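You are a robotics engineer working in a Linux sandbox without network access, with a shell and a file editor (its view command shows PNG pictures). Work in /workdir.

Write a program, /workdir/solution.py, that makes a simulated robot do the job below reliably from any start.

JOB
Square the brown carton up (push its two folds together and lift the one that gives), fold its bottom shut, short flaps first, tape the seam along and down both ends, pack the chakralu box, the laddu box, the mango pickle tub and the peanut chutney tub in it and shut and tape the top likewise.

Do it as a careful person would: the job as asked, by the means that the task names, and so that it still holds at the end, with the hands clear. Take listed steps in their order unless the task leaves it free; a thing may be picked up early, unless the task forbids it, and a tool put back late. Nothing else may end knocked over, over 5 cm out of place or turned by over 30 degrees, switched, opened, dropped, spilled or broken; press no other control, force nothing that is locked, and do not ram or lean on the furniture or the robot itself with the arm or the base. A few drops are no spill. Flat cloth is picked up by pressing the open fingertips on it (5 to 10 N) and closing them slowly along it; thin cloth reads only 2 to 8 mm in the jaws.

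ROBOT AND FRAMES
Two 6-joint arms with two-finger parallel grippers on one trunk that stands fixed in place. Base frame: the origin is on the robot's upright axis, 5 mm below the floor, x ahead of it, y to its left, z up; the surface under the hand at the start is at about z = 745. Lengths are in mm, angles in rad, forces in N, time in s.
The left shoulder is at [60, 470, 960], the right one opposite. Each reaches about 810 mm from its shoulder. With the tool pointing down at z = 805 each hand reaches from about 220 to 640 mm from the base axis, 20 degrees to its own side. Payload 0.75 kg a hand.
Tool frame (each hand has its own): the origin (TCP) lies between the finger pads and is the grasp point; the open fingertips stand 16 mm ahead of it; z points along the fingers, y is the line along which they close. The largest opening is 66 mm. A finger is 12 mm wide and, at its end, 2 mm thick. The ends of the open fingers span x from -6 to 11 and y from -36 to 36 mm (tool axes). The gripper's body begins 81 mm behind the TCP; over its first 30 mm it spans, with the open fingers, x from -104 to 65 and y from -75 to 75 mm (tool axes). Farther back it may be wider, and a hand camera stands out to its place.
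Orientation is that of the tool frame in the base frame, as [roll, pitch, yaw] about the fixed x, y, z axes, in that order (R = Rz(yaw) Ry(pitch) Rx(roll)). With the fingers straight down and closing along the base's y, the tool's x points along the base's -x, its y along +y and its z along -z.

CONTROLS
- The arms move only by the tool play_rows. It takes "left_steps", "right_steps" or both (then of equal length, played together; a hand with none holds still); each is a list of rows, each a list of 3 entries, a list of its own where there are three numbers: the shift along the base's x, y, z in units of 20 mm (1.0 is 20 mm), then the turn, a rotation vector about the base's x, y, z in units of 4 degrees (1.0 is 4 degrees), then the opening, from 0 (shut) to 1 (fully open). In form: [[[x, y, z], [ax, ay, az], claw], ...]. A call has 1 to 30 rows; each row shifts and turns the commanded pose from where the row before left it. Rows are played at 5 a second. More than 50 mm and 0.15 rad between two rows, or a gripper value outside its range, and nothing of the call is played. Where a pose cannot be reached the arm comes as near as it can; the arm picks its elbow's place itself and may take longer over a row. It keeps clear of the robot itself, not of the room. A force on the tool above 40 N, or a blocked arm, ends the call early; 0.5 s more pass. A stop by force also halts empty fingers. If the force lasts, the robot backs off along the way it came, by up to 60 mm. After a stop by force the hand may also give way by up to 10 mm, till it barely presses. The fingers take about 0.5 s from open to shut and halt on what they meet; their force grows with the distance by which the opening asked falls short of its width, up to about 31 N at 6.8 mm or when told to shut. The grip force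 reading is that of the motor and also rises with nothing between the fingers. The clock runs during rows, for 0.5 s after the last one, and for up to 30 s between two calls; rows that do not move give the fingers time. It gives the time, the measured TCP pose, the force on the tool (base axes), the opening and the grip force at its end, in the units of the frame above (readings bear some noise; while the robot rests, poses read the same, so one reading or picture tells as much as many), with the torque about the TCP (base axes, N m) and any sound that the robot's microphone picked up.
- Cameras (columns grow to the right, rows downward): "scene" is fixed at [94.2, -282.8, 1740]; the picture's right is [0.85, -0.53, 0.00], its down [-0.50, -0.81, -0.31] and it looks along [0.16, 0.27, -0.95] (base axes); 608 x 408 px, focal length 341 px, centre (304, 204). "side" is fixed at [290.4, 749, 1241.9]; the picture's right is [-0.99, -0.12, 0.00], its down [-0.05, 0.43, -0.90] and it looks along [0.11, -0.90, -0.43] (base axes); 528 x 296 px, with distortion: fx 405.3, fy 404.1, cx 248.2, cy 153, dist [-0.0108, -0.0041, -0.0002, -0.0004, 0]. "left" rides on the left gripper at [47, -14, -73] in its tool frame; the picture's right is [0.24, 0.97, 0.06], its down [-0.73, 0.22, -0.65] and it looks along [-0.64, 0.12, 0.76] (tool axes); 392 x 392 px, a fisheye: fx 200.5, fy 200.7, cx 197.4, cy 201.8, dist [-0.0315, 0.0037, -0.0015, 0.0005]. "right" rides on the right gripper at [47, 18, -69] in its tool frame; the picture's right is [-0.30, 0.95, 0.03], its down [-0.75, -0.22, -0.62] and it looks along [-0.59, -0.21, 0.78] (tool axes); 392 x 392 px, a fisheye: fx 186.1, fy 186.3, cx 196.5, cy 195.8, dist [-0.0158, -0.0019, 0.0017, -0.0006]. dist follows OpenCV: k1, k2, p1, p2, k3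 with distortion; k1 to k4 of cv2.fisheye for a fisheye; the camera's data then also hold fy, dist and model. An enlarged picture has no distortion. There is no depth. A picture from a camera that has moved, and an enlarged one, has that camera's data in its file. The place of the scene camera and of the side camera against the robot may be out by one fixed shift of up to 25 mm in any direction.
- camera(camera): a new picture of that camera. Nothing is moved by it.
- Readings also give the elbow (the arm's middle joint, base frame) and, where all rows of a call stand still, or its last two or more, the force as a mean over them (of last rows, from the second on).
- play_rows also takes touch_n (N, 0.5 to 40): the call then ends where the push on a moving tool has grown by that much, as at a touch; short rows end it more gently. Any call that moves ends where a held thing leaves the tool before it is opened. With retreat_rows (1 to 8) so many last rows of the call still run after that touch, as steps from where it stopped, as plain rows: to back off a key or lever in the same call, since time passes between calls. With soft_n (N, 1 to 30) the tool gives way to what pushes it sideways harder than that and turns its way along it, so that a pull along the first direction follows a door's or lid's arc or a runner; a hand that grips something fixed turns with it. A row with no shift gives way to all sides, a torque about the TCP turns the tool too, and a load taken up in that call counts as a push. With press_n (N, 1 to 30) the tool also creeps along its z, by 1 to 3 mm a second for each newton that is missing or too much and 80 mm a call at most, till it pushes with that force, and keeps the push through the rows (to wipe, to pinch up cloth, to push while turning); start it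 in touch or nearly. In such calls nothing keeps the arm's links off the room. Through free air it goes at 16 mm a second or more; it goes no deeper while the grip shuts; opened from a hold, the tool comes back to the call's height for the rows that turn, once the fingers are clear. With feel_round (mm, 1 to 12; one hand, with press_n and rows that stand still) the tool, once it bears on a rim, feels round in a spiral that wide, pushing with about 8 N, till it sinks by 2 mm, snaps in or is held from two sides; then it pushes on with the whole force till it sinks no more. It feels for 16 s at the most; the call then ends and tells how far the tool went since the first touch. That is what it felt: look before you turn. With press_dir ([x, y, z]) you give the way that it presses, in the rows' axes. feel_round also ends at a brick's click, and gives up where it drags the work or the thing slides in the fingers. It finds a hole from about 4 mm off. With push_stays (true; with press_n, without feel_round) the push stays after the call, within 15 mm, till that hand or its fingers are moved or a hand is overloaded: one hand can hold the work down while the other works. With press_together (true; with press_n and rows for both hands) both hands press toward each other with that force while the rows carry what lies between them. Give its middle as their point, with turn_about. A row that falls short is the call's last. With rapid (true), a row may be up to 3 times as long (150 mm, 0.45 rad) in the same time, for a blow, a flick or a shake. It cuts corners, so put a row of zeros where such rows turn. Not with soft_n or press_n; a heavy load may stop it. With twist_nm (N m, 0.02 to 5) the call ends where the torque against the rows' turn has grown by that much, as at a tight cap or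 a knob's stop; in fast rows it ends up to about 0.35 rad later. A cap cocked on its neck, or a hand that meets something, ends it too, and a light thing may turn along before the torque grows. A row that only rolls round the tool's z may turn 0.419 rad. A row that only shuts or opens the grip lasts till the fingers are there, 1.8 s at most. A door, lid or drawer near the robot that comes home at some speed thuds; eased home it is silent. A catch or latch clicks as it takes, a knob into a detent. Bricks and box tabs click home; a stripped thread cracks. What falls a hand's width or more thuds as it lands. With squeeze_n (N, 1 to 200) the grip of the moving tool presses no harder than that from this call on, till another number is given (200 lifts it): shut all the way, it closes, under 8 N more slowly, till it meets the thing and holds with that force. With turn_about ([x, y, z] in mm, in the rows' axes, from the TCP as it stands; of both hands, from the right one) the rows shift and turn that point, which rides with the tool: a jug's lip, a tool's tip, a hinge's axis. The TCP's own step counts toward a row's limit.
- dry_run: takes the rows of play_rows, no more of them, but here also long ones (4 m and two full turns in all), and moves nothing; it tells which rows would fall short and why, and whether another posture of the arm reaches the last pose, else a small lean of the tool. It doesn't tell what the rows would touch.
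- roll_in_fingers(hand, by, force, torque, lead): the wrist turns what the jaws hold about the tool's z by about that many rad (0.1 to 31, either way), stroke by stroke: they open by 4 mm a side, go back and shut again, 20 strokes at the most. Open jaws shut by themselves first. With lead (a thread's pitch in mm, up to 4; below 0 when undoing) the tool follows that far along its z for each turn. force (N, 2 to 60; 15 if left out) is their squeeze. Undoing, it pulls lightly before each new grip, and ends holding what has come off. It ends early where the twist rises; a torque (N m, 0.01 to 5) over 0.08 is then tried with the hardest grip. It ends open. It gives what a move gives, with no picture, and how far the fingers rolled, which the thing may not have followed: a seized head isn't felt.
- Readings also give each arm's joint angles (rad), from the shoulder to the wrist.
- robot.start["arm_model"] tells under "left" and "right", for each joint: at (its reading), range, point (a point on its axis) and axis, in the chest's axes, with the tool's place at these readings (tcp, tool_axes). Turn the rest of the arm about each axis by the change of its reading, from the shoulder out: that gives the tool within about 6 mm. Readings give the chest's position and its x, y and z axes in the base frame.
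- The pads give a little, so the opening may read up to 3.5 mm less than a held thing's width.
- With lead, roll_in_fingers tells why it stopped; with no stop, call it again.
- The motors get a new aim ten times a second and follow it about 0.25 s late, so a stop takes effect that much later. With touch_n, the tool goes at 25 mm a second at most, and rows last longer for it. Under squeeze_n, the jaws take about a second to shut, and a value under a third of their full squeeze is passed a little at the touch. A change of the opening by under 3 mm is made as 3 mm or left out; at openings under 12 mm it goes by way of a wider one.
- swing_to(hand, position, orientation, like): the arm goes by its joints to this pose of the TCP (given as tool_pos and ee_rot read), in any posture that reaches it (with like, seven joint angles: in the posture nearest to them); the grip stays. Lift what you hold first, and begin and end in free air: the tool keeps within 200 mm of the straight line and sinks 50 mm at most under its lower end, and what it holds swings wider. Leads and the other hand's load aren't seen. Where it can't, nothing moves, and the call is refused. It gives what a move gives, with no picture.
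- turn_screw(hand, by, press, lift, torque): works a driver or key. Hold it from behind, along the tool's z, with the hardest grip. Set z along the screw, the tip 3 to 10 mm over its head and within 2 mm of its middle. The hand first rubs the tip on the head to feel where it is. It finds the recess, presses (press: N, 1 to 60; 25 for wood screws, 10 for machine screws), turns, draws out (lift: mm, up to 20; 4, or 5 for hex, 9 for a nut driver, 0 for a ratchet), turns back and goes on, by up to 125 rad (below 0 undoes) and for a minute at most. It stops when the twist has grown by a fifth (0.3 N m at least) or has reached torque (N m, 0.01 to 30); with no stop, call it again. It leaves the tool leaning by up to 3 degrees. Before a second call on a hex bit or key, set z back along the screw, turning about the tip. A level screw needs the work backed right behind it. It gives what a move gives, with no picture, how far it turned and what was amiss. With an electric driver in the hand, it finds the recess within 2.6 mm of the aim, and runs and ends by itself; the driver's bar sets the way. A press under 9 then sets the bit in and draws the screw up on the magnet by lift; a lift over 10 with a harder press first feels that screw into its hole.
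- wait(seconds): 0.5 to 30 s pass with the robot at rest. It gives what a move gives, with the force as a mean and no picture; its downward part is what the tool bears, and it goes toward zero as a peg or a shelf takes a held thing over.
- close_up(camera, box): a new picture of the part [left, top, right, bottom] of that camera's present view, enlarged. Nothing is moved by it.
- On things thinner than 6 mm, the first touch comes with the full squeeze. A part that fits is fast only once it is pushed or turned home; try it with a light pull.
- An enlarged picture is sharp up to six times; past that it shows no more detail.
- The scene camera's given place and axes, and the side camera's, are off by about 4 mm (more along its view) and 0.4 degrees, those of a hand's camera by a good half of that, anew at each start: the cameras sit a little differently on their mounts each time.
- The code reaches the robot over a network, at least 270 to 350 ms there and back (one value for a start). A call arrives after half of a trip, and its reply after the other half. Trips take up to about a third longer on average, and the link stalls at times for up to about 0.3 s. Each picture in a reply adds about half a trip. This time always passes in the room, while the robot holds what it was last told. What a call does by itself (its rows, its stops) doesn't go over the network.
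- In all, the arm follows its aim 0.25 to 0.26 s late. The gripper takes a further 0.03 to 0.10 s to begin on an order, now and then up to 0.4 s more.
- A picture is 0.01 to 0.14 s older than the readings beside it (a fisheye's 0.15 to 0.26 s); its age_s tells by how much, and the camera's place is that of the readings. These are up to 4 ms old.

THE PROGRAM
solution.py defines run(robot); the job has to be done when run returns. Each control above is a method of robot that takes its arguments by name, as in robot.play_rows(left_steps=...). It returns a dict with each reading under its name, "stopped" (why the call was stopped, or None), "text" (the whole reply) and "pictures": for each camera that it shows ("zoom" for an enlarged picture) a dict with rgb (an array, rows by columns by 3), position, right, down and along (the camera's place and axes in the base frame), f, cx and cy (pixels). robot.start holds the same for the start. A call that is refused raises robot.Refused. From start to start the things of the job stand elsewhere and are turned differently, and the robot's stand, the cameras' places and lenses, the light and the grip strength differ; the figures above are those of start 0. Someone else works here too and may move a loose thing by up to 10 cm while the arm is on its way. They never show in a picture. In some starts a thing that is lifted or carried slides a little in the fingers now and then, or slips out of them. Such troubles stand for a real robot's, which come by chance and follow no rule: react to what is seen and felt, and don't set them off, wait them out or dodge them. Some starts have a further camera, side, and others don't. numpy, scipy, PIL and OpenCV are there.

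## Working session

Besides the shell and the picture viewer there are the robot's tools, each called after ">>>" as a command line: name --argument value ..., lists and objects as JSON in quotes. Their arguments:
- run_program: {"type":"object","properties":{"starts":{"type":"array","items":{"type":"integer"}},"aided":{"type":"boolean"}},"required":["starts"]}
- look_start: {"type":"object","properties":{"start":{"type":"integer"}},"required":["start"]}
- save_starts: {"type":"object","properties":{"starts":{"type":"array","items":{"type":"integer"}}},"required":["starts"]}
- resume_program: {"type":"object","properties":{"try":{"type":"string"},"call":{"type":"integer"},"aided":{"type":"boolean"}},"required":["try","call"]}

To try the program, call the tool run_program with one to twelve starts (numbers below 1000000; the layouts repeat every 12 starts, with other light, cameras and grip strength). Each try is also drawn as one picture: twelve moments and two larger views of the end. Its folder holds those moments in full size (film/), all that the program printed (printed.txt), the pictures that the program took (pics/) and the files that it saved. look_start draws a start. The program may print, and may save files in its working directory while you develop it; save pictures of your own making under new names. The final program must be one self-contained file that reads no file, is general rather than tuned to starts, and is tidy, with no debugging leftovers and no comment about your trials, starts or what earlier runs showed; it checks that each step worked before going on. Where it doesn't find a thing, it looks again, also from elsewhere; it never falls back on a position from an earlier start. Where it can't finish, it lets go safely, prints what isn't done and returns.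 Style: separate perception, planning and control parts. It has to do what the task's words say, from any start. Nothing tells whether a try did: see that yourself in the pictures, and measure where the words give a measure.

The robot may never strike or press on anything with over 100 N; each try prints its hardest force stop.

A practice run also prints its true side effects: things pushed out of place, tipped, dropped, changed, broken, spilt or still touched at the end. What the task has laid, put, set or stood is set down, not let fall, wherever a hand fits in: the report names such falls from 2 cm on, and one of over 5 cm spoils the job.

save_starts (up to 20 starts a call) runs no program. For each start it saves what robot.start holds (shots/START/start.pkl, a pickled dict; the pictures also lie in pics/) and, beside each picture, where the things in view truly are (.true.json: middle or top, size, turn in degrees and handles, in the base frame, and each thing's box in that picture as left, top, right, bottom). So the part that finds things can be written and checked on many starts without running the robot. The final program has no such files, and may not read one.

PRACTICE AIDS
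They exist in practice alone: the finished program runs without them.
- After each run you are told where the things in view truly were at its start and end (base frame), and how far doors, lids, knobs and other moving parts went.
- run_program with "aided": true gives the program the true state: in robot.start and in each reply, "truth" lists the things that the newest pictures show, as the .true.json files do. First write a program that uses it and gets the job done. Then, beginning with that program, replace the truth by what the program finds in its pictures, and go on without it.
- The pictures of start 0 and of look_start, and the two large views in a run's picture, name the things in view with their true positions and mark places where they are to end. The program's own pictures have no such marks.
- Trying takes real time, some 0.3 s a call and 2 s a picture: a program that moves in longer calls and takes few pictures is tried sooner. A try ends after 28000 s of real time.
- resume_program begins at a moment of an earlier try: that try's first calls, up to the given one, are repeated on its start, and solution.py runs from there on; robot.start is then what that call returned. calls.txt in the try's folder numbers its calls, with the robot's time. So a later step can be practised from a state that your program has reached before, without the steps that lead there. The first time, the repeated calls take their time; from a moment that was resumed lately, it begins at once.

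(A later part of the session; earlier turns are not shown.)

>>> run_program --starts '[168,169,170,171,172,173,174,175,176,177,178,179]'

```text
start 168: the program ran to its end; ended at 2197 s after 799 calls; force stops 0; side effects: none; picture: runs/116_start168/film.png
truly, at the start (base frame, mm): brown carton middle [362.0, -12.0, 747.0], turned -93.0 degrees; chakralu box middle [543.0, 200.0, 763.0], turned 178.0 degrees; brown carton inside top [317.0, -10.0, 824.0], turned -93.0 degrees; laddu box middle [318.0, 220.0, 762.0], turned -150.0 degrees; mango pickle tub middle [238.0, -368.0, 765.0], turned -81.0 degrees; peanut chutney tub middle [361.0, -332.0, 765.0], turned -88.0 degrees; brown carton left bottom flap middle [279.0, 27.0, 753.0], turned to 0.0 degrees (shut 90.0, open 0.0); brown carton back top flap middle [443.0, -166.0, 756.0], turned to 0.0 degrees (shut 90.0, open 0.0); brown carton front bottom flap middle [273.0, -8.0, 747.0], turned to 0.0 degrees (shut 90.0, open 0.0); brown carton left wall middle [363.0, 23.0, 753.0], turned to 2.0 degrees (shut 90.0, open 0.0); brown carton back wall middle [355.0, -162.0, 756.0], turned to 178.0 degrees (shut 90.0, open 0.0); red tape gun middle [429.0, -516.0, 774.0], turned -39.0 degrees; brown carton left top flap middle [448.0, 19.0, 753.0], turned to 0.0 degrees (shut 90.0, open 0.0); brown carton back bottom flap middle [266.0, -157.0, 756.0], turned to 0.0 degrees (shut 90.0, open 0.0); brown carton front top flap middle [451.0, -16.0, 747.0], turned to 0.0 degrees (shut 90.0, open 0.0)
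truly, at the end (base frame, mm): brown carton middle [469.0, -131.0, 797.0], turned -52.0 degrees; chakralu box middle [480.0, -214.0, 770.0], turned -143.0 degrees; brown carton inside top [409.0, -179.0, 753.0], turned -52.0 degrees; laddu box middle [397.0, -104.0, 769.0], turned -141.0 degrees; mango pickle tub middle [435.0, -157.0, 768.0], turned 165.0 degrees; peanut chutney tub middle [379.0, -200.0, 768.0], turned 99.0 degrees; red tape gun middle [435.0, -517.0, 774.0], turned -40.0 degrees; brown carton back wall middle [349.0, -226.0, 797.0], turned to 90.1 degrees (shut 90.0, open 0.0); brown carton back top flap middle [379.0, -203.0, 848.0], turned to 90.2 degrees (shut 90.0, open 0.0); brown carton right top flap middle [455.0, -237.0, 844.0], turned to 90.0 degrees (shut 90.0, open 0.0); brown carton right wall middle [478.0, -267.0, 797.0], turned to 89.9 degrees (shut 90.0, open 0.0)
truly, parts that move: brown carton left bottom flap turns from 90 (shut) to 0 (open) degrees: 0 at the start, 0 to 125.4 on the way, 89.7 at the end; brown carton back top flap turns from 90 (shut) to 0 (open) degrees: 0 at the start, -0.3 to 90.3 on the way, 90.2 at the end; brown carton front bottom flap turns from 90 (shut) to 0 (open) degrees: 0 at the start, -1 to 90.3 on the way, 90 at the end; brown carton left wall turns from 90 (shut) to 0 (open) degrees: 2 at the start, 2 to 135 on the way, 89.9 at the end; brown carton back wall turns from 90 (shut) to 0 (open) degrees: 178 at the start, 45 to 178 on the way, 90.1 at the end; brown carton left top flap turns from 90 (shut) to 0 (open) degrees: 0 at the start, -0.7 to 123.9 on the way, 90 at the end; brown carton back bottom flap turns from 90 (shut) to 0 (open) degrees: 0 at the start, 0 to 90.6 on the way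, 90 at the end; brown carton front top flap turns from 90 (shut) to 0 (open) degrees: 0 at the start, -1.5 to 90.7 on the way, 90.3 at the end
Trying to pack the chakralu box: stopped in row 7 (left hand): the held thing left the tool; the commanded pose is now the measured one.
The carton is packed and taped.

start 169: the program ran to its end; ended at 2258 s after 847 calls; force stops 0; side effects: none; picture: runs/116_start169/film.png
truly, at the start (base frame, mm): brown carton middle [414.0, 66.0, 738.0], turned -104.0 degrees; chakralu box middle [590.0, 280.0, 756.0], turned -1.0 degrees; brown carton inside top [370.0, 77.0, 815.0], turned -104.0 degrees; laddu box middle [387.0, 285.0, 755.0], turned 2.0 degrees; mango pickle tub middle [445.0, -371.0, 756.0], turned -57.0 degrees; peanut chutney tub middle [375.0, -293.0, 756.0], turned -87.0 degrees; brown carton back wall middle [378.0, -79.0, 747.0], turned to 178.0 degrees (shut 90.0, open 0.0); brown carton right bottom flap middle [288.0, -93.0, 740.0], turned to -0.0 degrees (shut 90.0, open 0.0); brown carton back bottom flap middle [292.0, -58.0, 747.0], turned to 0.0 degrees (shut 90.0, open 0.0); brown carton left bottom flap middle [339.0, 120.0, 744.0], turned to 0.0 degrees (shut 90.0, open 0.0); brown carton front bottom flap middle [327.0, 87.0, 738.0], turned to 0.0 degrees (shut 90.0, open 0.0); brown carton back top flap middle [465.0, -100.0, 747.0], turned to 0.0 degrees (shut 90.0, open 0.0); brown carton left wall middle [422.0, 101.0, 744.0], turned to 2.0 degrees (shut 90.0, open 0.0); brown carton left top flap middle [505.0, 81.0, 744.0], turned to 0.0 degrees (shut 90.0, open 0.0); brown carton front top flap middle [500.0, 45.0, 738.0], turned to 0.0 degrees (shut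 90.0, open 0.0)
truly, at the end (base frame, mm): brown carton middle [485.0, -76.0, 788.0], turned -58.0 degrees; chakralu box middle [485.0, -166.0, 763.0], turned 33.0 degrees; brown carton inside top [420.0, -117.0, 744.0], turned -58.0 degrees; laddu box middle [412.0, -42.0, 762.0], turned 32.0 degrees; mango pickle tub middle [454.0, -94.0, 759.0], turned -51.0 degrees; peanut chutney tub middle [387.0, -133.0, 759.0], turned 95.0 degrees
truly, parts that move: brown carton back wall turns from 90 (shut) to 0 (open) degrees: 178 at the start, 45 to 178 on the way, 90 at the end; brown carton right bottom flap turns from 90 (shut) to 0 (open) degrees: -0 at the start, -0 to 131.5 on the way, 89.7 at the end; brown carton back bottom flap turns from 90 (shut) to 0 (open) degrees: 0 at the start, 0 to 90.3 on the way, 90 at the end; brown carton left bottom flap turns from 90 (shut) to 0 (open) degrees: 0 at the start, 0 to 123.4 on the way, 89.7 at the end; brown carton front bottom flap turns from 90 (shut) to 0 (open) degrees: 0 at the start, -0.4 to 90.3 on the way, 90 at the end; brown carton back top flap turns from 90 (shut) to 0 (open) degrees: 0 at the start, 0 to 90.3 on the way, 90.2 at the end; brown carton left wall turns from 90 (shut) to 0 (open) degrees: 2 at the start, 2 to 135 on the way, 90 at the end; brown carton left top flap turns from 90 (shut) to 0 (open) degrees: 0 at the start, 0 to 124 on the way, 90 at the end
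Trying to pack the mango pickle tub: stopped in row 6 (right hand): the held thing left the tool; the commanded pose is now the measured one.
The carton is packed and taped.

start 170: the program ran to its end; ended at 2033 s after 745 calls; force stops 0; side effects: none; picture: runs/116_start170/film.png
truly, at the start (base frame, mm): brown carton middle [437.0, 61.0, 743.0], turned -82.0 degrees; chakralu box middle [386.0, 256.0, 759.0], turned -31.0 degrees; brown carton inside top [393.0, 54.0, 819.0], turned -82.0 degrees; laddu box middle [482.0, 213.0, 758.0], turned 0.0 degrees; mango pickle tub middle [313.0, -324.0, 760.0], turned -91.0 degrees; peanut chutney tub middle [239.0, -401.0, 760.0], turned -112.0 degrees; brown carton left bottom flap middle [348.0, 83.0, 749.0], turned to 0.0 degrees (shut 90.0, open 0.0); brown carton front bottom flap middle [349.0, 48.0, 743.0], turned to 0.0 degrees (shut 90.0, open 0.0); brown carton left wall middle [432.0, 95.0, 749.0], turned to 2.0 degrees (shut 90.0, open 0.0); brown carton left top flap middle [516.0, 108.0, 749.0], turned to 0.0 degrees (shut 90.0, open 0.0); brown carton back bottom flap middle [371.0, -101.0, 752.0], turned to 0.0 degrees (shut 90.0, open 0.0); brown carton front top flap middle [525.0, 73.0, 743.0], turned to 0.0 degrees (shut 90.0, open 0.0); brown carton back wall middle [459.0, -88.0, 752.0], turned to 178.0 degrees (shut 90.0, open 0.0); brown carton back top flap middle [547.0, -75.0, 752.0], turned to 0.0 degrees (shut 90.0, open 0.0)
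truly, at the end (base frame, mm): brown carton middle [471.0, -130.0, 793.0], turned -52.0 degrees; chakralu box middle [480.0, -213.0, 766.0], turned 38.0 degrees; brown carton inside top [411.0, -178.0, 749.0], turned -52.0 degrees; laddu box middle [398.0, -104.0, 765.0], turned -141.0 degrees; mango pickle tub middle [441.0, -150.0, 764.0], turned -116.0 degrees; peanut chutney tub middle [383.0, -193.0, 764.0], turned -47.0 degrees; red tape gun middle [424.0, -452.0, 770.0], turned 74.0 degrees; brown carton back wall middle [350.0, -225.0, 793.0], turned to 90.1 degrees (shut 90.0, open 0.0); brown carton back top flap middle [380.0, -202.0, 844.0], turned to 90.2 degrees (shut 90.0, open 0.0); brown carton right top flap middle [456.0, -236.0, 840.0], turned to 90.0 degrees (shut 90.0, open 0.0)
truly, parts that move: brown carton left bottom flap turns from 90 (shut) to 0 (open) degrees: 0 at the start, 0 to 130.5 on the way, 89.7 at the end; brown carton front bottom flap turns from 90 (shut) to 0 (open) degrees: 0 at the start, -1.5 to 90.3 on the way, 90 at the end; brown carton left wall turns from 90 (shut) to 0 (open) degrees: 2 at the start, 2 to 135 on the way, 89.9 at the end; brown carton left top flap turns from 90 (shut) to 0 (open) degrees: 0 at the start, -0.8 to 124.3 on the way, 90 at the end; brown carton back bottom flap turns from 90 (shut) to 0 (open) degrees: 0 at the start, 0 to 90.5 on the way, 90 at the end; brown carton front top flap turns from 90 (shut) to 0 (open) degrees: 0 at the start, -1 to 90.7 on the way, 90.3 at the end; brown carton back wall turns from 90 (shut) to 0 (open) degrees: 178 at the start, 45 to 178 on the way, 90.1 at the end; brown carton back top flap turns from 90 (shut) to 0 (open) degrees: 0 at the start,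 -1.6 to 90.3 on the way, 90.2 at the end
The carton is packed and taped.

start 171: the program ran to its end; ended at 2277 s after 827 calls; force stops 0; side effects: none; picture: runs/116_start171/film.png
truly, at the start (base frame, mm): chakralu box middle [324.0, 263.0, 754.0], turned -19.0 degrees; brown carton inside top [361.0, -72.0, 815.0], turned -111.0 degrees; laddu box middle [302.0, -395.0, 753.0], turned -170.0 degrees; mango pickle tub middle [228.0, -347.0, 755.0], turned -100.0 degrees; peanut chutney tub middle [530.0, 184.0, 755.0], turned -77.0 degrees; brown carton back wall middle [349.0, -228.0, 747.0], turned to 178.0 degrees (shut 90.0, open 0.0); brown carton right wall middle [336.0, -261.0, 741.0], turned to 2.0 degrees (shut 90.0, open 0.0); brown carton right top flap middle [416.0, -291.0, 741.0], turned to -0.0 degrees (shut 90.0, open 0.0); brown carton back top flap middle [432.0, -260.0, 747.0], turned to 0.0 degrees (shut 90.0, open 0.0); brown carton back bottom flap middle [266.0, -196.0, 747.0], turned to 0.0 degrees (shut 90.0, open 0.0); brown carton left bottom flap middle [336.0, -25.0, 744.0], turned to 0.0 degrees (shut 90.0, open 0.0); red tape gun middle [537.0, -444.0, 765.0], turned 44.0 degrees; brown carton front bottom flap middle [320.0, -56.0, 738.0], turned to 0.0 degrees (shut 90.0, open 0.0); brown carton front top flap middle [486.0, -120.0, 738.0], turned to 0.0 degrees (shut 90.0, open 0.0); brown carton left wall middle [415.0, -55.0, 744.0], turned to 2.0 degrees (shut 90.0, open 0.0); brown carton left top flap middle [495.0, -86.0, 744.0], turned to 0.0 degrees (shut 90.0, open 0.0)
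truly, at the end (base frame, mm): brown carton middle [471.0, -130.0, 789.0], turned -52.0 degrees; chakralu box middle [482.0, -213.0, 762.0], turned 38.0 degrees; brown carton inside top [410.0, -178.0, 744.0], turned -52.0 degrees; laddu box middle [395.0, -101.0, 761.0], turned -140.0 degrees; mango pickle tub middle [437.0, -152.0, 759.0], turned 147.0 degrees; peanut chutney tub middle [385.0, -200.0, 759.0], turned -101.0 degrees; brown carton back wall middle [350.0, -226.0, 789.0], turned to 90.1 degrees (shut 90.0, open 0.0); brown carton back top flap middle [380.0, -202.0, 839.0], turned to 90.2 degrees (shut 90.0, open 0.0); brown carton right top flap middle [456.0, -236.0, 835.0], turned to 90.0 degrees (shut 90.0, open 0.0)
truly, parts that move: brown carton back wall turns from 90 (shut) to 0 (open) degrees: 178 at the start, 45 to 178 on the way, 90.1 at the end; brown carton right wall turns from 90 (shut) to 0 (open) degrees: 2 at the start, 2 to 135 on the way, 89.9 at the end; brown carton right top flap turns from 90 (shut) to 0 (open) degrees: -0 at the start, -0.3 to 129.8 on the way, 90 at the end; brown carton back top flap turns from 90 (shut) to 0 (open) degrees: 0 at the start, -0.9 to 90.3 on the way, 90.2 at the end; brown carton back bottom flap turns from 90 (shut) to 0 (open) degrees: 0 at the start, 0 to 90.5 on the way, 90 at the end; brown carton left bottom flap turns from 90 (shut) to 0 (open) degrees: 0 at the start, 0 to 123.8 on the way, 89.7 at the end; brown carton front bottom flap turns from 90 (shut) to 0 (open) degrees: 0 at the start, -0.7 to 90.3 on the way, 90 at the end; brown carton front top flap turns from 90 (shut) to 0 (open) degrees: 0 at the start, -2 to 90.6 on the way, 90.3 at the end
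The carton is packed and taped.

start 172: the program ran to its end; ended at 2304 s after 827 calls; force stops 0; side effects: none; picture: runs/116_start172/film.png
truly, at the start (base frame, mm): chakralu box middle [255.0, 243.0, 757.0], turned 15.0 degrees; brown carton inside top [346.0, 40.0, 817.0], turned -73.0 degrees; laddu box middle [404.0, 298.0, 756.0], turned -2.0 degrees; mango pickle tub middle [225.0, -286.0, 758.0], turned -56.0 degrees; peanut chutney tub middle [243.0, -365.0, 758.0], turned -86.0 degrees; brown carton left wall middle [379.0, 87.0, 747.0], turned to 2.0 degrees (shut 90.0, open 0.0); brown carton left top flap middle [460.0, 112.0, 747.0], turned to 0.0 degrees (shut 90.0, open 0.0); brown carton left bottom flap middle [297.0, 62.0, 747.0], turned to 0.0 degrees (shut 90.0, open 0.0); brown carton front top flap middle [474.0, 79.0, 740.0], turned to 0.0 degrees (shut 90.0, open 0.0); brown carton back bottom flap middle [348.0, -116.0, 749.0], turned to 0.0 degrees (shut 90.0, open 0.0); brown carton right bottom flap middle [362.0, -148.0, 743.0], turned to -0.0 degrees (shut 90.0, open 0.0); brown carton front bottom flap middle [304.0, 27.0, 740.0], turned to 0.0 degrees (shut 90.0, open 0.0); brown carton back wall middle [433.0, -90.0, 749.0], turned to 178.0 degrees (shut 90.0, open 0.0); brown carton right wall middle [443.0, -124.0, 743.0], turned to 2.0 degrees (shut 90.0, open 0.0); brown carton back top flap middle [518.0, -64.0, 749.0], turned to 0.0 degrees (shut 90.0, open 0.0); brown carton right top flap middle [524.0, -99.0, 743.0], turned to -0.0 degrees (shut 90.0, open 0.0)
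truly, at the end (base frame, mm): brown carton middle [488.0, -75.0, 791.0], turned -58.0 degrees; chakralu box middle [487.0, -162.0, 765.0], turned -148.0 degrees; brown carton inside top [423.0, -115.0, 746.0], turned -58.0 degrees; laddu box middle [416.0, -43.0, 764.0], turned -147.0 degrees; mango pickle tub middle [454.0, -95.0, 761.0], turned -176.0 degrees; peanut chutney tub middle [395.0, -131.0, 761.0], turned -26.0 degrees
truly, parts that move: brown carton left wall turns from 90 (shut) to 0 (open) degrees: 2 at the start, 2 to 135 on the way, 89.9 at the end; brown carton left top flap turns from 90 (shut) to 0 (open) degrees: 0 at the start, -0.4 to 127.1 on the way, 90 at the end; brown carton left bottom flap turns from 90 (shut) to 0 (open) degrees: 0 at the start, 0 to 124.2 on the way, 89.7 at the end; brown carton front top flap turns from 90 (shut) to 0 (open) degrees: 0 at the start, -0.8 to 90.6 on the way, 90.3 at the end; brown carton back bottom flap turns from 90 (shut) to 0 (open) degrees: 0 at the start, 0 to 90.5 on the way, 90 at the end; brown carton right bottom flap turns from 90 (shut) to 0 (open) degrees: -0 at the start, -0 to 134.3 on the way, 89.7 at the end; brown carton front bottom flap turns from 90 (shut) to 0 (open) degrees: 0 at the start, -0.8 to 90.3 on the way, 90 at the end; brown carton back wall turns from 90 (shut) to 0 (open) degrees: 178 at the start, 45 to 178 on the way, 90.1 at the end
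The carton is packed and taped.

start 173: the program ran to its end; ended at 2319 s after 869 calls; force stops 0; side effects: none; picture: runs/116_start173/film.png
truly, at the start (base frame, mm): chakralu box middle [428.0, 282.0, 758.0], turned -16.0 degrees; brown carton inside top [422.0, 76.0, 817.0], turned -80.0 degrees; laddu box middle [561.0, 305.0, 757.0], turned 19.0 degrees; mango pickle tub middle [372.0, -268.0, 757.0], turned -38.0 degrees; peanut chutney tub middle [465.0, -295.0, 757.0], turned -96.0 degrees; brown carton back bottom flap middle [404.0, -79.0, 749.0], turned to 0.0 degrees (shut 90.0, open 0.0); brown carton right bottom flap middle [413.0, -113.0, 742.0], turned to -0.0 degrees (shut 90.0, open 0.0); brown carton front bottom flap middle [379.0, 68.0, 740.0], turned to 0.0 degrees (shut 90.0, open 0.0); brown carton left bottom flap middle [377.0, 104.0, 746.0], turned to 0.0 degrees (shut 90.0, open 0.0); brown carton back wall middle [491.0, -65.0, 749.0], turned to 178.0 degrees (shut 90.0, open 0.0); brown carton right wall middle [497.0, -100.0, 742.0], turned to 2.0 degrees (shut 90.0, open 0.0); brown carton left wall middle [461.0, 118.0, 746.0], turned to 2.0 degrees (shut 90.0, open 0.0); brown carton left top flap middle [544.0, 132.0, 746.0], turned to 0.0 degrees (shut 90.0, open 0.0); brown carton back top flap middle [579.0, -50.0, 749.0], turned to 0.0 degrees (shut 90.0, open 0.0); brown carton front top flap middle [554.0, 98.0, 740.0], turned to 0.0 degrees (shut 90.0, open 0.0)
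truly, at the end (base frame, mm): brown carton middle [482.0, -75.0, 790.0], turned -59.0 degrees; chakralu box middle [481.0, -162.0, 765.0], turned 32.0 degrees; brown carton inside top [417.0, -115.0, 746.0], turned -59.0 degrees; laddu box middle [408.0, -37.0, 764.0], turned 31.0 degrees; mango pickle tub middle [450.0, -91.0, 761.0], turned -39.0 degrees; peanut chutney tub middle [384.0, -131.0, 761.0], turned 83.0 degrees
truly, parts that move: brown carton back bottom flap turns from 90 (shut) to 0 (open) degrees: 0 at the start, 0 to 90.5 on the way, 90 at the end; brown carton right bottom flap turns from 90 (shut) to 0 (open) degrees: -0 at the start, -0 to 129.2 on the way, 89.7 at the end; brown carton front bottom flap turns from 90 (shut) to 0 (open) degrees: 0 at the start, -0.7 to 90.3 on the way, 90 at the end; brown carton left bottom flap turns from 90 (shut) to 0 (open) degrees: 0 at the start, 0 to 131.4 on the way, 89.7 at the end; brown carton back wall turns from 90 (shut) to 0 (open) degrees: 178 at the start, 45 to 178 on the way, 90.8 at the end; brown carton right wall turns from 90 (shut) to 0 (open) degrees: 2 at the start, 2 to 135 on the way, 89.2 at the end; brown carton left wall turns from 90 (shut) to 0 (open) degrees: 2 at the start, 2 to 135 on the way, 89.2 at the end; brown carton left top flap turns from 90 (shut) to 0 (open) degrees: 0 at the start, -0.5 to 128 on the way, 90 at the end
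The carton is packed and taped.

start 174: the program ran to its end; ended at 2294 s after 839 calls; force stops 0; side effects: none; picture: runs/116_start174/film.png
truly, at the start (base frame, mm): brown carton middle [452.0, 68.0, 746.0], turned -113.0 degrees; chakralu box middle [493.0, 277.0, 765.0], turned -174.0 degrees; brown carton inside top [411.0, 85.0, 823.0], turned -113.0 degrees; laddu box middle [307.0, 266.0, 763.0], turned -167.0 degrees; mango pickle tub middle [349.0, -254.0, 764.0], turned -78.0 degrees; peanut chutney tub middle [306.0, -375.0, 764.0], turned -58.0 degrees; brown carton left bottom flap middle [388.0, 133.0, 752.0], turned to 0.0 degrees (shut 90.0, open 0.0); brown carton front bottom flap middle [371.0, 102.0, 746.0], turned to 0.0 degrees (shut 90.0, open 0.0); brown carton back wall middle [394.0, -70.0, 755.0], turned to 178.0 degrees (shut 90.0, open 0.0); brown carton back bottom flap middle [312.0, -36.0, 755.0], turned to 0.0 degrees (shut 90.0, open 0.0); brown carton right bottom flap middle [302.0, -69.0, 749.0], turned to -0.0 degrees (shut 90.0, open 0.0); brown carton left wall middle [466.0, 100.0, 752.0], turned to 2.0 degrees (shut 90.0, open 0.0); brown carton back top flap middle [476.0, -105.0, 755.0], turned to 0.0 degrees (shut 90.0, open 0.0); brown carton left top flap middle [544.0, 67.0, 752.0], turned to 0.0 degrees (shut 90.0, open 0.0); brown carton front top flap middle [534.0, 33.0, 746.0], turned to 0.0 degrees (shut 90.0, open 0.0); red tape gun middle [550.0, -310.0, 773.0], turned 48.0 degrees
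truly, at the end (base frame, mm): brown carton middle [482.0, -74.0, 797.0], turned -59.0 degrees; chakralu box middle [480.0, -163.0, 772.0], turned -148.0 degrees; brown carton inside top [416.0, -113.0, 752.0], turned -59.0 degrees; laddu box middle [407.0, -37.0, 771.0], turned 32.0 degrees; mango pickle tub middle [447.0, -92.0, 767.0], turned -82.0 degrees; peanut chutney tub middle [387.0, -131.0, 767.0], turned 92.0 degrees
truly, parts that move: brown carton left bottom flap turns from 90 (shut) to 0 (open) degrees: 0 at the start, 0 to 130.5 on the way, 89.7 at the end; brown carton front bottom flap turns from 90 (shut) to 0 (open) degrees: 0 at the start, -0.8 to 90.3 on the way, 90 at the end; brown carton back wall turns from 90 (shut) to 0 (open) degrees: 178 at the start, 45 to 178 on the way, 91 at the end; brown carton back bottom flap turns from 90 (shut) to 0 (open) degrees: 0 at the start, 0 to 90.6 on the way, 90 at the end; brown carton right bottom flap turns from 90 (shut) to 0 (open) degrees: -0 at the start, -0 to 132.1 on the way, 89.7 at the end; brown carton left wall turns from 90 (shut) to 0 (open) degrees: 2 at the start, 2 to 135 on the way, 89 at the end; brown carton back top flap turns from 90 (shut) to 0 (open) degrees: 0 at the start, -0.3 to 90.4 on the way, 90.2 at the end; brown carton left top flap turns from 90 (shut) to 0 (open) degrees: 0 at the start, -1.4 to 128.6 on the way, 90 at the end
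The carton is packed and taped.

start 175: the program ran to its end; ended at 2213 s after 805 calls; force stops 0; side effects: none; picture: runs/116_start175/film.png
truly, at the start (base frame, mm): chakralu box middle [352.0, 273.0, 757.0], turned 14.0 degrees; brown carton inside top [295.0, 76.0, 817.0], turned -84.0 degrees; laddu box middle [308.0, -376.0, 756.0], turned 166.0 degrees; mango pickle tub middle [484.0, 275.0, 758.0], turned -62.0 degrees; peanut chutney tub middle [468.0, -323.0, 758.0], turned -86.0 degrees; brown carton left wall middle [336.0, 115.0, 747.0], turned to 2.0 degrees (shut 90.0, open 0.0); brown carton left bottom flap middle [251.0, 107.0, 747.0], turned to 0.0 degrees (shut 90.0, open 0.0); brown carton back bottom flap middle [266.0, -78.0, 749.0], turned to 0.0 degrees (shut 90.0, open 0.0); brown carton left top flap middle [420.0, 124.0, 747.0], turned to 0.0 degrees (shut 90.0, open 0.0); brown carton right bottom flap middle [273.0, -112.0, 743.0], turned to -0.0 degrees (shut 90.0, open 0.0); brown carton back wall middle [354.0, -69.0, 749.0], turned to 178.0 degrees (shut 90.0, open 0.0); brown carton front bottom flap middle [251.0, 71.0, 740.0], turned to 0.0 degrees (shut 90.0, open 0.0); brown carton front top flap middle [428.0, 89.0, 740.0], turned to 0.0 degrees (shut 90.0, open 0.0); brown carton right wall middle [358.0, -104.0, 743.0], turned to 2.0 degrees (shut 90.0, open 0.0); brown carton back top flap middle [443.0, -60.0, 749.0], turned to 0.0 degrees (shut 90.0, open 0.0); brown carton right top flap middle [442.0, -95.0, 743.0], turned to -0.0 degrees (shut 90.0, open 0.0)
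truly, at the end (base frame, mm): brown carton middle [471.0, -129.0, 791.0], turned -52.0 degrees; chakralu box middle [482.0, -217.0, 764.0], turned -142.0 degrees; brown carton inside top [410.0, -177.0, 746.0], turned -52.0 degrees; laddu box middle [394.0, -99.0, 763.0], turned -141.0 degrees; mango pickle tub middle [442.0, -162.0, 762.0], turned 123.0 degrees; peanut chutney tub middle [381.0, -198.0, 762.0], turned 70.0 degrees; red tape gun middle [412.0, -449.0, 767.0], turned 35.0 degrees; brown carton back wall middle [350.0, -224.0, 791.0], turned to 90.1 degrees (shut 90.0, open 0.0); brown carton back top flap middle [380.0, -201.0, 841.0], turned to 90.2 degrees (shut 90.0, open 0.0); brown carton right top flap middle [456.0, -235.0, 838.0], turned to 90.0 degrees (shut 90.0, open 0.0)
truly, parts that move: brown carton left wall turns from 90 (shut) to 0 (open) degrees: 2 at the start, 2 to 135 on the way, 89.9 at the end; brown carton left bottom flap turns from 90 (shut) to 0 (open) degrees: 0 at the start, 0 to 124.6 on the way, 89.7 at the end; brown carton back bottom flap turns from 90 (shut) to 0 (open) degrees: 0 at the start, 0 to 90.6 on the way, 90 at the end; brown carton left top flap turns from 90 (shut) to 0 (open) degrees: 0 at the start, 0 to 120.6 on the way, 90 at the end; brown carton right bottom flap turns from 90 (shut) to 0 (open) degrees: -0 at the start, -0 to 130.4 on the way, 89.7 at the end; brown carton back wall turns from 90 (shut) to 0 (open) degrees: 178 at the start, 45 to 178 on the way, 90.1 at the end; brown carton front bottom flap turns from 90 (shut) to 0 (open) degrees: 0 at the start, -0.8 to 90.3 on the way, 90 at the end; brown carton front top flap turns from 90 (shut) to 0 (open) degrees: 0 at the start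, -1.3 to 90.6 on the way, 90.3 at the end
The carton is packed and taped.

start 176: the program ran to its end; ended at 2182 s after 791 calls; force stops 0; side effects: none; picture: runs/116_start176/film.png
truly, at the start (base frame, mm): chakralu box middle [411.0, 295.0, 750.0], turned -8.0 degrees; brown carton inside top [355.0, 38.0, 809.0], turned -87.0 degrees; laddu box middle [504.0, 370.0, 749.0], turned -25.0 degrees; mango pickle tub middle [329.0, -281.0, 750.0], turned -72.0 degrees; peanut chutney tub middle [447.0, -258.0, 750.0], turned -67.0 degrees; brown carton back wall middle [406.0, -110.0, 742.0], turned to 178.0 degrees (shut 90.0, open 0.0); brown carton right wall middle [408.0, -145.0, 735.0], turned to 2.0 degrees (shut 90.0, open 0.0); brown carton back bottom flap middle [317.0, -114.0, 742.0], turned to 0.0 degrees (shut 90.0, open 0.0); brown carton right bottom flap middle [323.0, -149.0, 735.0], turned to -0.0 degrees (shut 90.0, open 0.0); brown carton back top flap middle [495.0, -105.0, 742.0], turned to 0.0 degrees (shut 90.0, open 0.0); brown carton right top flap middle [493.0, -141.0, 735.0], turned to -0.0 degrees (shut 90.0, open 0.0); brown carton left wall middle [397.0, 75.0, 739.0], turned to 2.0 degrees (shut 90.0, open 0.0); brown carton left bottom flap middle [313.0, 71.0, 739.0], turned to 0.0 degrees (shut 90.0, open 0.0); brown carton front bottom flap middle [310.0, 36.0, 733.0], turned to 0.0 degrees (shut 90.0, open 0.0); brown carton left top flap middle [482.0, 79.0, 739.0], turned to 0.0 degrees (shut 90.0, open 0.0); brown carton front top flap middle [488.0, 44.0, 733.0], turned to 0.0 degrees (shut 90.0, open 0.0)
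truly, at the end (base frame, mm): brown carton middle [479.0, -76.0, 783.0], turned -58.0 degrees; chakralu box middle [479.0, -161.0, 757.0], turned 32.0 degrees; brown carton inside top [414.0, -116.0, 739.0], turned -58.0 degrees; laddu box middle [408.0, -42.0, 756.0], turned 32.0 degrees; mango pickle tub middle [446.0, -94.0, 753.0], turned -103.0 degrees; peanut chutney tub middle [384.0, -131.0, 753.0], turned 115.0 degrees
truly, parts that move: brown carton back wall turns from 90 (shut) to 0 (open) degrees: 178 at the start, 45 to 178 on the way, 90.1 at the end; brown carton right wall turns from 90 (shut) to 0 (open) degrees: 2 at the start, 2 to 135 on the way, 90 at the end; brown carton back bottom flap turns from 90 (shut) to 0 (open) degrees: 0 at the start, 0 to 90.6 on the way, 90 at the end; brown carton right bottom flap turns from 90 (shut) to 0 (open) degrees: -0 at the start, -0 to 129.9 on the way, 89.7 at the end; brown carton back top flap turns from 90 (shut) to 0 (open) degrees: 0 at the start, -1.2 to 90.3 on the way, 90.2 at the end; brown carton right top flap turns from 90 (shut) to 0 (open) degrees: -0 at the start, -0.7 to 126.1 on the way, 90 at the end; brown carton left wall turns from 90 (shut) to 0 (open) degrees: 2 at the start, 2 to 135 on the way, 90 at the end; brown carton left bottom flap turns from 90 (shut) to 0 (open) degrees: 0 at the start, 0 to 124.8 on the way, 89.7 at the end
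The carton is packed and taped.

start 177: the program ran to its end; ended at 2184 s after 784 calls; force stops 0; side effects: none; picture: runs/116_start177/film.png
truly, at the start (base frame, mm): brown carton middle [337.0, 58.0, 737.0], turned -89.0 degrees; chakralu box middle [312.0, 256.0, 755.0], turned 34.0 degrees; brown carton inside top [293.0, 57.0, 813.0], turned -89.0 degrees; laddu box middle [430.0, 250.0, 754.0], turned 27.0 degrees; mango pickle tub middle [353.0, -395.0, 754.0], turned -113.0 degrees; peanut chutney tub middle [242.0, -296.0, 754.0], turned -69.0 degrees; brown carton left wall middle [336.0, 93.0, 743.0], turned to 2.0 degrees (shut 90.0, open 0.0); brown carton left bottom flap middle [252.0, 91.0, 743.0], turned to 0.0 degrees (shut 90.0, open 0.0); brown carton back wall middle [341.0, -92.0, 746.0], turned to 178.0 degrees (shut 90.0, open 0.0); brown carton left top flap middle [421.0, 95.0, 743.0], turned to 0.0 degrees (shut 90.0, open 0.0); brown carton back bottom flap middle [252.0, -94.0, 746.0], turned to 0.0 degrees (shut 90.0, open 0.0); brown carton front bottom flap middle [248.0, 56.0, 737.0], turned to 0.0 degrees (shut 90.0, open 0.0); brown carton front top flap middle [426.0, 60.0, 737.0], turned to 0.0 degrees (shut 90.0, open 0.0); brown carton back top flap middle [430.0, -90.0, 746.0], turned to 0.0 degrees (shut 90.0, open 0.0)
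truly, at the end (base frame, mm): brown carton middle [475.0, -77.0, 787.0], turned -59.0 degrees; chakralu box middle [473.0, -165.0, 762.0], turned 32.0 degrees; brown carton inside top [409.0, -116.0, 743.0], turned -59.0 degrees; laddu box middle [402.0, -42.0, 761.0], turned -149.0 degrees; mango pickle tub middle [441.0, -95.0, 757.0], turned -114.0 degrees; peanut chutney tub middle [376.0, -136.0, 757.0], turned 20.0 degrees
truly, parts that move: brown carton left wall turns from 90 (shut) to 0 (open) degrees: 2 at the start, 2 to 135 on the way, 89.1 at the end; brown carton left bottom flap turns from 90 (shut) to 0 (open) degrees: 0 at the start, 0 to 120.9 on the way, 89.7 at the end; brown carton back wall turns from 90 (shut) to 0 (open) degrees: 178 at the start, 45 to 178 on the way, 90.9 at the end; brown carton left top flap turns from 90 (shut) to 0 (open) degrees: 0 at the start, 0 to 121.2 on the way, 90 at the end; brown carton back bottom flap turns from 90 (shut) to 0 (open) degrees: 0 at the start, 0 to 90.6 on the way, 90 at the end; brown carton front bottom flap turns from 90 (shut) to 0 (open) degrees: 0 at the start, -0.4 to 90.3 on the way, 90 at the end; brown carton front top flap turns from 90 (shut) to 0 (open) degrees: 0 at the start, -0.7 to 90.7 on the way, 90.3 at the end; brown carton back top flap turns from 90 (shut) to 0 (open) degrees: 0 at the start, -0.4 to 90.3 on the way, 90.2 at the end
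The carton is packed and taped.

start 178: the program ran to its end; ended at 2207 s after 776 calls; force stops 0; side effects: none; picture: runs/116_start178/film.png
truly, at the start (base frame, mm): brown carton middle [431.0, -4.0, 739.0], turned -82.0 degrees; chakralu box middle [413.0, 253.0, 756.0], turned 13.0 degrees; brown carton inside top [387.0, -11.0, 816.0], turned -82.0 degrees; laddu box middle [531.0, 275.0, 755.0], turned 45.0 degrees; mango pickle tub middle [351.0, -387.0, 757.0], turned -74.0 degrees; peanut chutney tub middle [430.0, -307.0, 757.0], turned -84.0 degrees; brown carton back bottom flap middle [365.0, -165.0, 748.0], turned to 0.0 degrees (shut 90.0, open 0.0); brown carton right bottom flap middle [374.0, -200.0, 742.0], turned to -0.0 degrees (shut 90.0, open 0.0); brown carton back wall middle [453.0, -152.0, 748.0], turned to 178.0 degrees (shut 90.0, open 0.0); brown carton right wall middle [458.0, -187.0, 742.0], turned to 2.0 degrees (shut 90.0, open 0.0); brown carton left wall middle [426.0, 31.0, 746.0], turned to 2.0 degrees (shut 90.0, open 0.0); brown carton left bottom flap middle [342.0, 18.0, 746.0], turned to 0.0 degrees (shut 90.0, open 0.0); brown carton left top flap middle [510.0, 43.0, 746.0], turned to 0.0 degrees (shut 90.0, open 0.0); brown carton front bottom flap middle [343.0, -17.0, 739.0], turned to 0.0 degrees (shut 90.0, open 0.0); brown carton right top flap middle [542.0, -175.0, 742.0], turned to -0.0 degrees (shut 90.0, open 0.0); brown carton back top flap middle [541.0, -139.0, 748.0], turned to 0.0 degrees (shut 90.0, open 0.0)
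truly, at the end (base frame, mm): brown carton middle [481.0, -130.0, 790.0], turned -52.0 degrees; chakralu box middle [491.0, -213.0, 763.0], turned -142.0 degrees; brown carton inside top [421.0, -177.0, 745.0], turned -52.0 degrees; laddu box middle [409.0, -105.0, 762.0], turned 39.0 degrees; mango pickle tub middle [451.0, -151.0, 760.0], turned -98.0 degrees; peanut chutney tub middle [393.0, -199.0, 760.0], turned 101.0 degrees; brown carton back wall middle [360.0, -225.0, 790.0], turned to 90.0 degrees (shut 90.0, open 0.0); brown carton back top flap middle [390.0, -201.0, 840.0], turned to 90.2 degrees (shut 90.0, open 0.0); brown carton right top flap middle [466.0, -235.0, 836.0], turned to 90.0 degrees (shut 90.0, open 0.0)
truly, parts that move: brown carton back bottom flap turns from 90 (shut) to 0 (open) degrees: 0 at the start, 0 to 90.6 on the way, 90 at the end; brown carton right bottom flap turns from 90 (shut) to 0 (open) degrees: -0 at the start, -0 to 134.6 on the way, 89.7 at the end; brown carton back wall turns from 90 (shut) to 0 (open) degrees: 178 at the start, 45 to 178 on the way, 90 at the end; brown carton right wall turns from 90 (shut) to 0 (open) degrees: 2 at the start, 2 to 135 on the way, 90 at the end; brown carton left wall turns from 90 (shut) to 0 (open) degrees: 2 at the start, 2 to 135 on the way, 90 at the end; brown carton left bottom flap turns from 90 (shut) to 0 (open) degrees: 0 at the start, 0 to 131.2 on the way, 89.7 at the end; brown carton left top flap turns from 90 (shut) to 0 (open) degrees: 0 at the start, -0.3 to 129.4 on the way, 90 at the end; brown carton front bottom flap turns from 90 (shut) to 0 (open) degrees: 0 at the start, -0.9 to 90.3 on the way, 90 at the end
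The carton is packed and taped.

start 179: the program ran to its end; ended at 2345 s after 884 calls; force stops 0; side effects: none; picture: runs/116_start179/film.png
truly, at the start (base frame, mm): brown carton middle [446.0, 51.0, 744.0], turned -79.0 degrees; chakralu box middle [569.0, 262.0, 762.0], turned -157.0 degrees; brown carton inside top [402.0, 43.0, 820.0], turned -79.0 degrees; laddu box middle [435.0, 315.0, 760.0], turned -155.0 degrees; mango pickle tub middle [531.0, -264.0, 761.0], turned -56.0 degrees; peanut chutney tub middle [350.0, -313.0, 761.0], turned -83.0 degrees; brown carton back bottom flap middle [386.0, -113.0, 753.0], turned to 0.0 degrees (shut 90.0, open 0.0); brown carton back wall middle [474.0, -96.0, 753.0], turned to 178.0 degrees (shut 90.0, open 0.0); brown carton front bottom flap middle [359.0, 35.0, 744.0], turned to 0.0 degrees (shut 90.0, open 0.0); brown carton left bottom flap middle [356.0, 70.0, 750.0], turned to 0.0 degrees (shut 90.0, open 0.0); brown carton left wall middle [440.0, 85.0, 750.0], turned to 2.0 degrees (shut 90.0, open 0.0); brown carton back top flap middle [561.0, -80.0, 753.0], turned to 0.0 degrees (shut 90.0, open 0.0); brown carton left top flap middle [523.0, 101.0, 750.0], turned to 0.0 degrees (shut 90.0, open 0.0); brown carton front top flap middle [533.0, 67.0, 744.0], turned to 0.0 degrees (shut 90.0, open 0.0); red tape gun middle [482.0, -432.0, 771.0], turned -3.0 degrees
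truly, at the end (base frame, mm): brown carton middle [480.0, -73.0, 794.0], turned -58.0 degrees; chakralu box middle [480.0, -160.0, 769.0], turned -148.0 degrees; brown carton inside top [415.0, -114.0, 750.0], turned -58.0 degrees; laddu box middle [404.0, -34.0, 768.0], turned 33.0 degrees; mango pickle tub middle [447.0, -90.0, 765.0], turned -54.0 degrees; peanut chutney tub middle [383.0, -127.0, 765.0], turned 64.0 degrees; red tape gun middle [481.0, -433.0, 771.0], turned -2.0 degrees
truly, parts that move: brown carton back bottom flap turns from 90 (shut) to 0 (open) degrees: 0 at the start, 0 to 90.5 on the way, 90 at the end; brown carton back wall turns from 90 (shut) to 0 (open) degrees: 178 at the start, 45 to 178 on the way, 90.1 at the end; brown carton front bottom flap turns from 90 (shut) to 0 (open) degrees: 0 at the start, -0.5 to 90.3 on the way, 90 at the end; brown carton left bottom flap turns from 90 (shut) to 0 (open) degrees: 0 at the start, 0 to 131.4 on the way, 89.7 at the end; brown carton left wall turns from 90 (shut) to 0 (open) degrees: 2 at the start, 2 to 135 on the way, 89.9 at the end; brown carton back top flap turns from 90 (shut) to 0 (open) degrees: 0 at the start, -1.6 to 90.3 on the way, 90.2 at the end; brown carton left top flap turns from 90 (shut) to 0 (open) degrees: 0 at the start, 0 to 129.6 on the way, 90 at the end; brown carton front top flap turns from 90 (shut) to 0 (open) degrees: 0 at the start, -1.1 to 90.7 on the way, 90.3 at the end
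The carton is packed and taped.
```

```bash
cd /workdir; python3 ver.py 116 168 169 170 171 172 173 && cp /tmp/a.png /tmp/v1.png; python3 ver.py 116 174 175 176 177 178 179 && cp /tmp/a.png /tmp/v2.png
```

```text
168 2 ['469_zoom', '473_left', '480_right', '680_zoom', '857_zoom', '861_left', '866_right']
169 2 ['482_zoom', '487_left', '492_right', '684_zoom', '870_zoom', '874_left', '880_right']
170 2 ['444_zoom', '448_left', '454_right', '624_zoom', '801_zoom', '805_left', '810_right']
171 2 ['446_zoom', '450_left', '455_right', '693_zoom', '885_zoom', '889_left', '895_right']
172 2 ['467_zoom', '471_left', '476_right', '662_zoom', '852_zoom', '856_left', '861_right']
173 2 ['514_zoom', '518_left', '523_right', '704_zoom', '889_zoom', '893_left', '899_right']
174 2 ['486_zoom', '490_left', '497_right', '676_zoom', '862_zoom', '866_left', '872_right']
175 2 ['432_zoom', '436_left', '441_right', '671_zoom', '862_zoom', '866_left', '872_right']
176 2 ['452_zoom', '456_left', '461_right', '633_zoom', '811_zoom', '815_left', '821_right']
177 2 ['451_zoom', '455_left', '460_right', '629_zoom', '806_zoom', '810_left', '816_right']
178 2 ['449_zoom', '453_left', '460_right', '643_zoom', '832_zoom', '836_left', '844_right']
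179 2 ['477_zoom', '481_left', '487_right', '676_zoom', '910_zoom', '914_left', '919_right']
```

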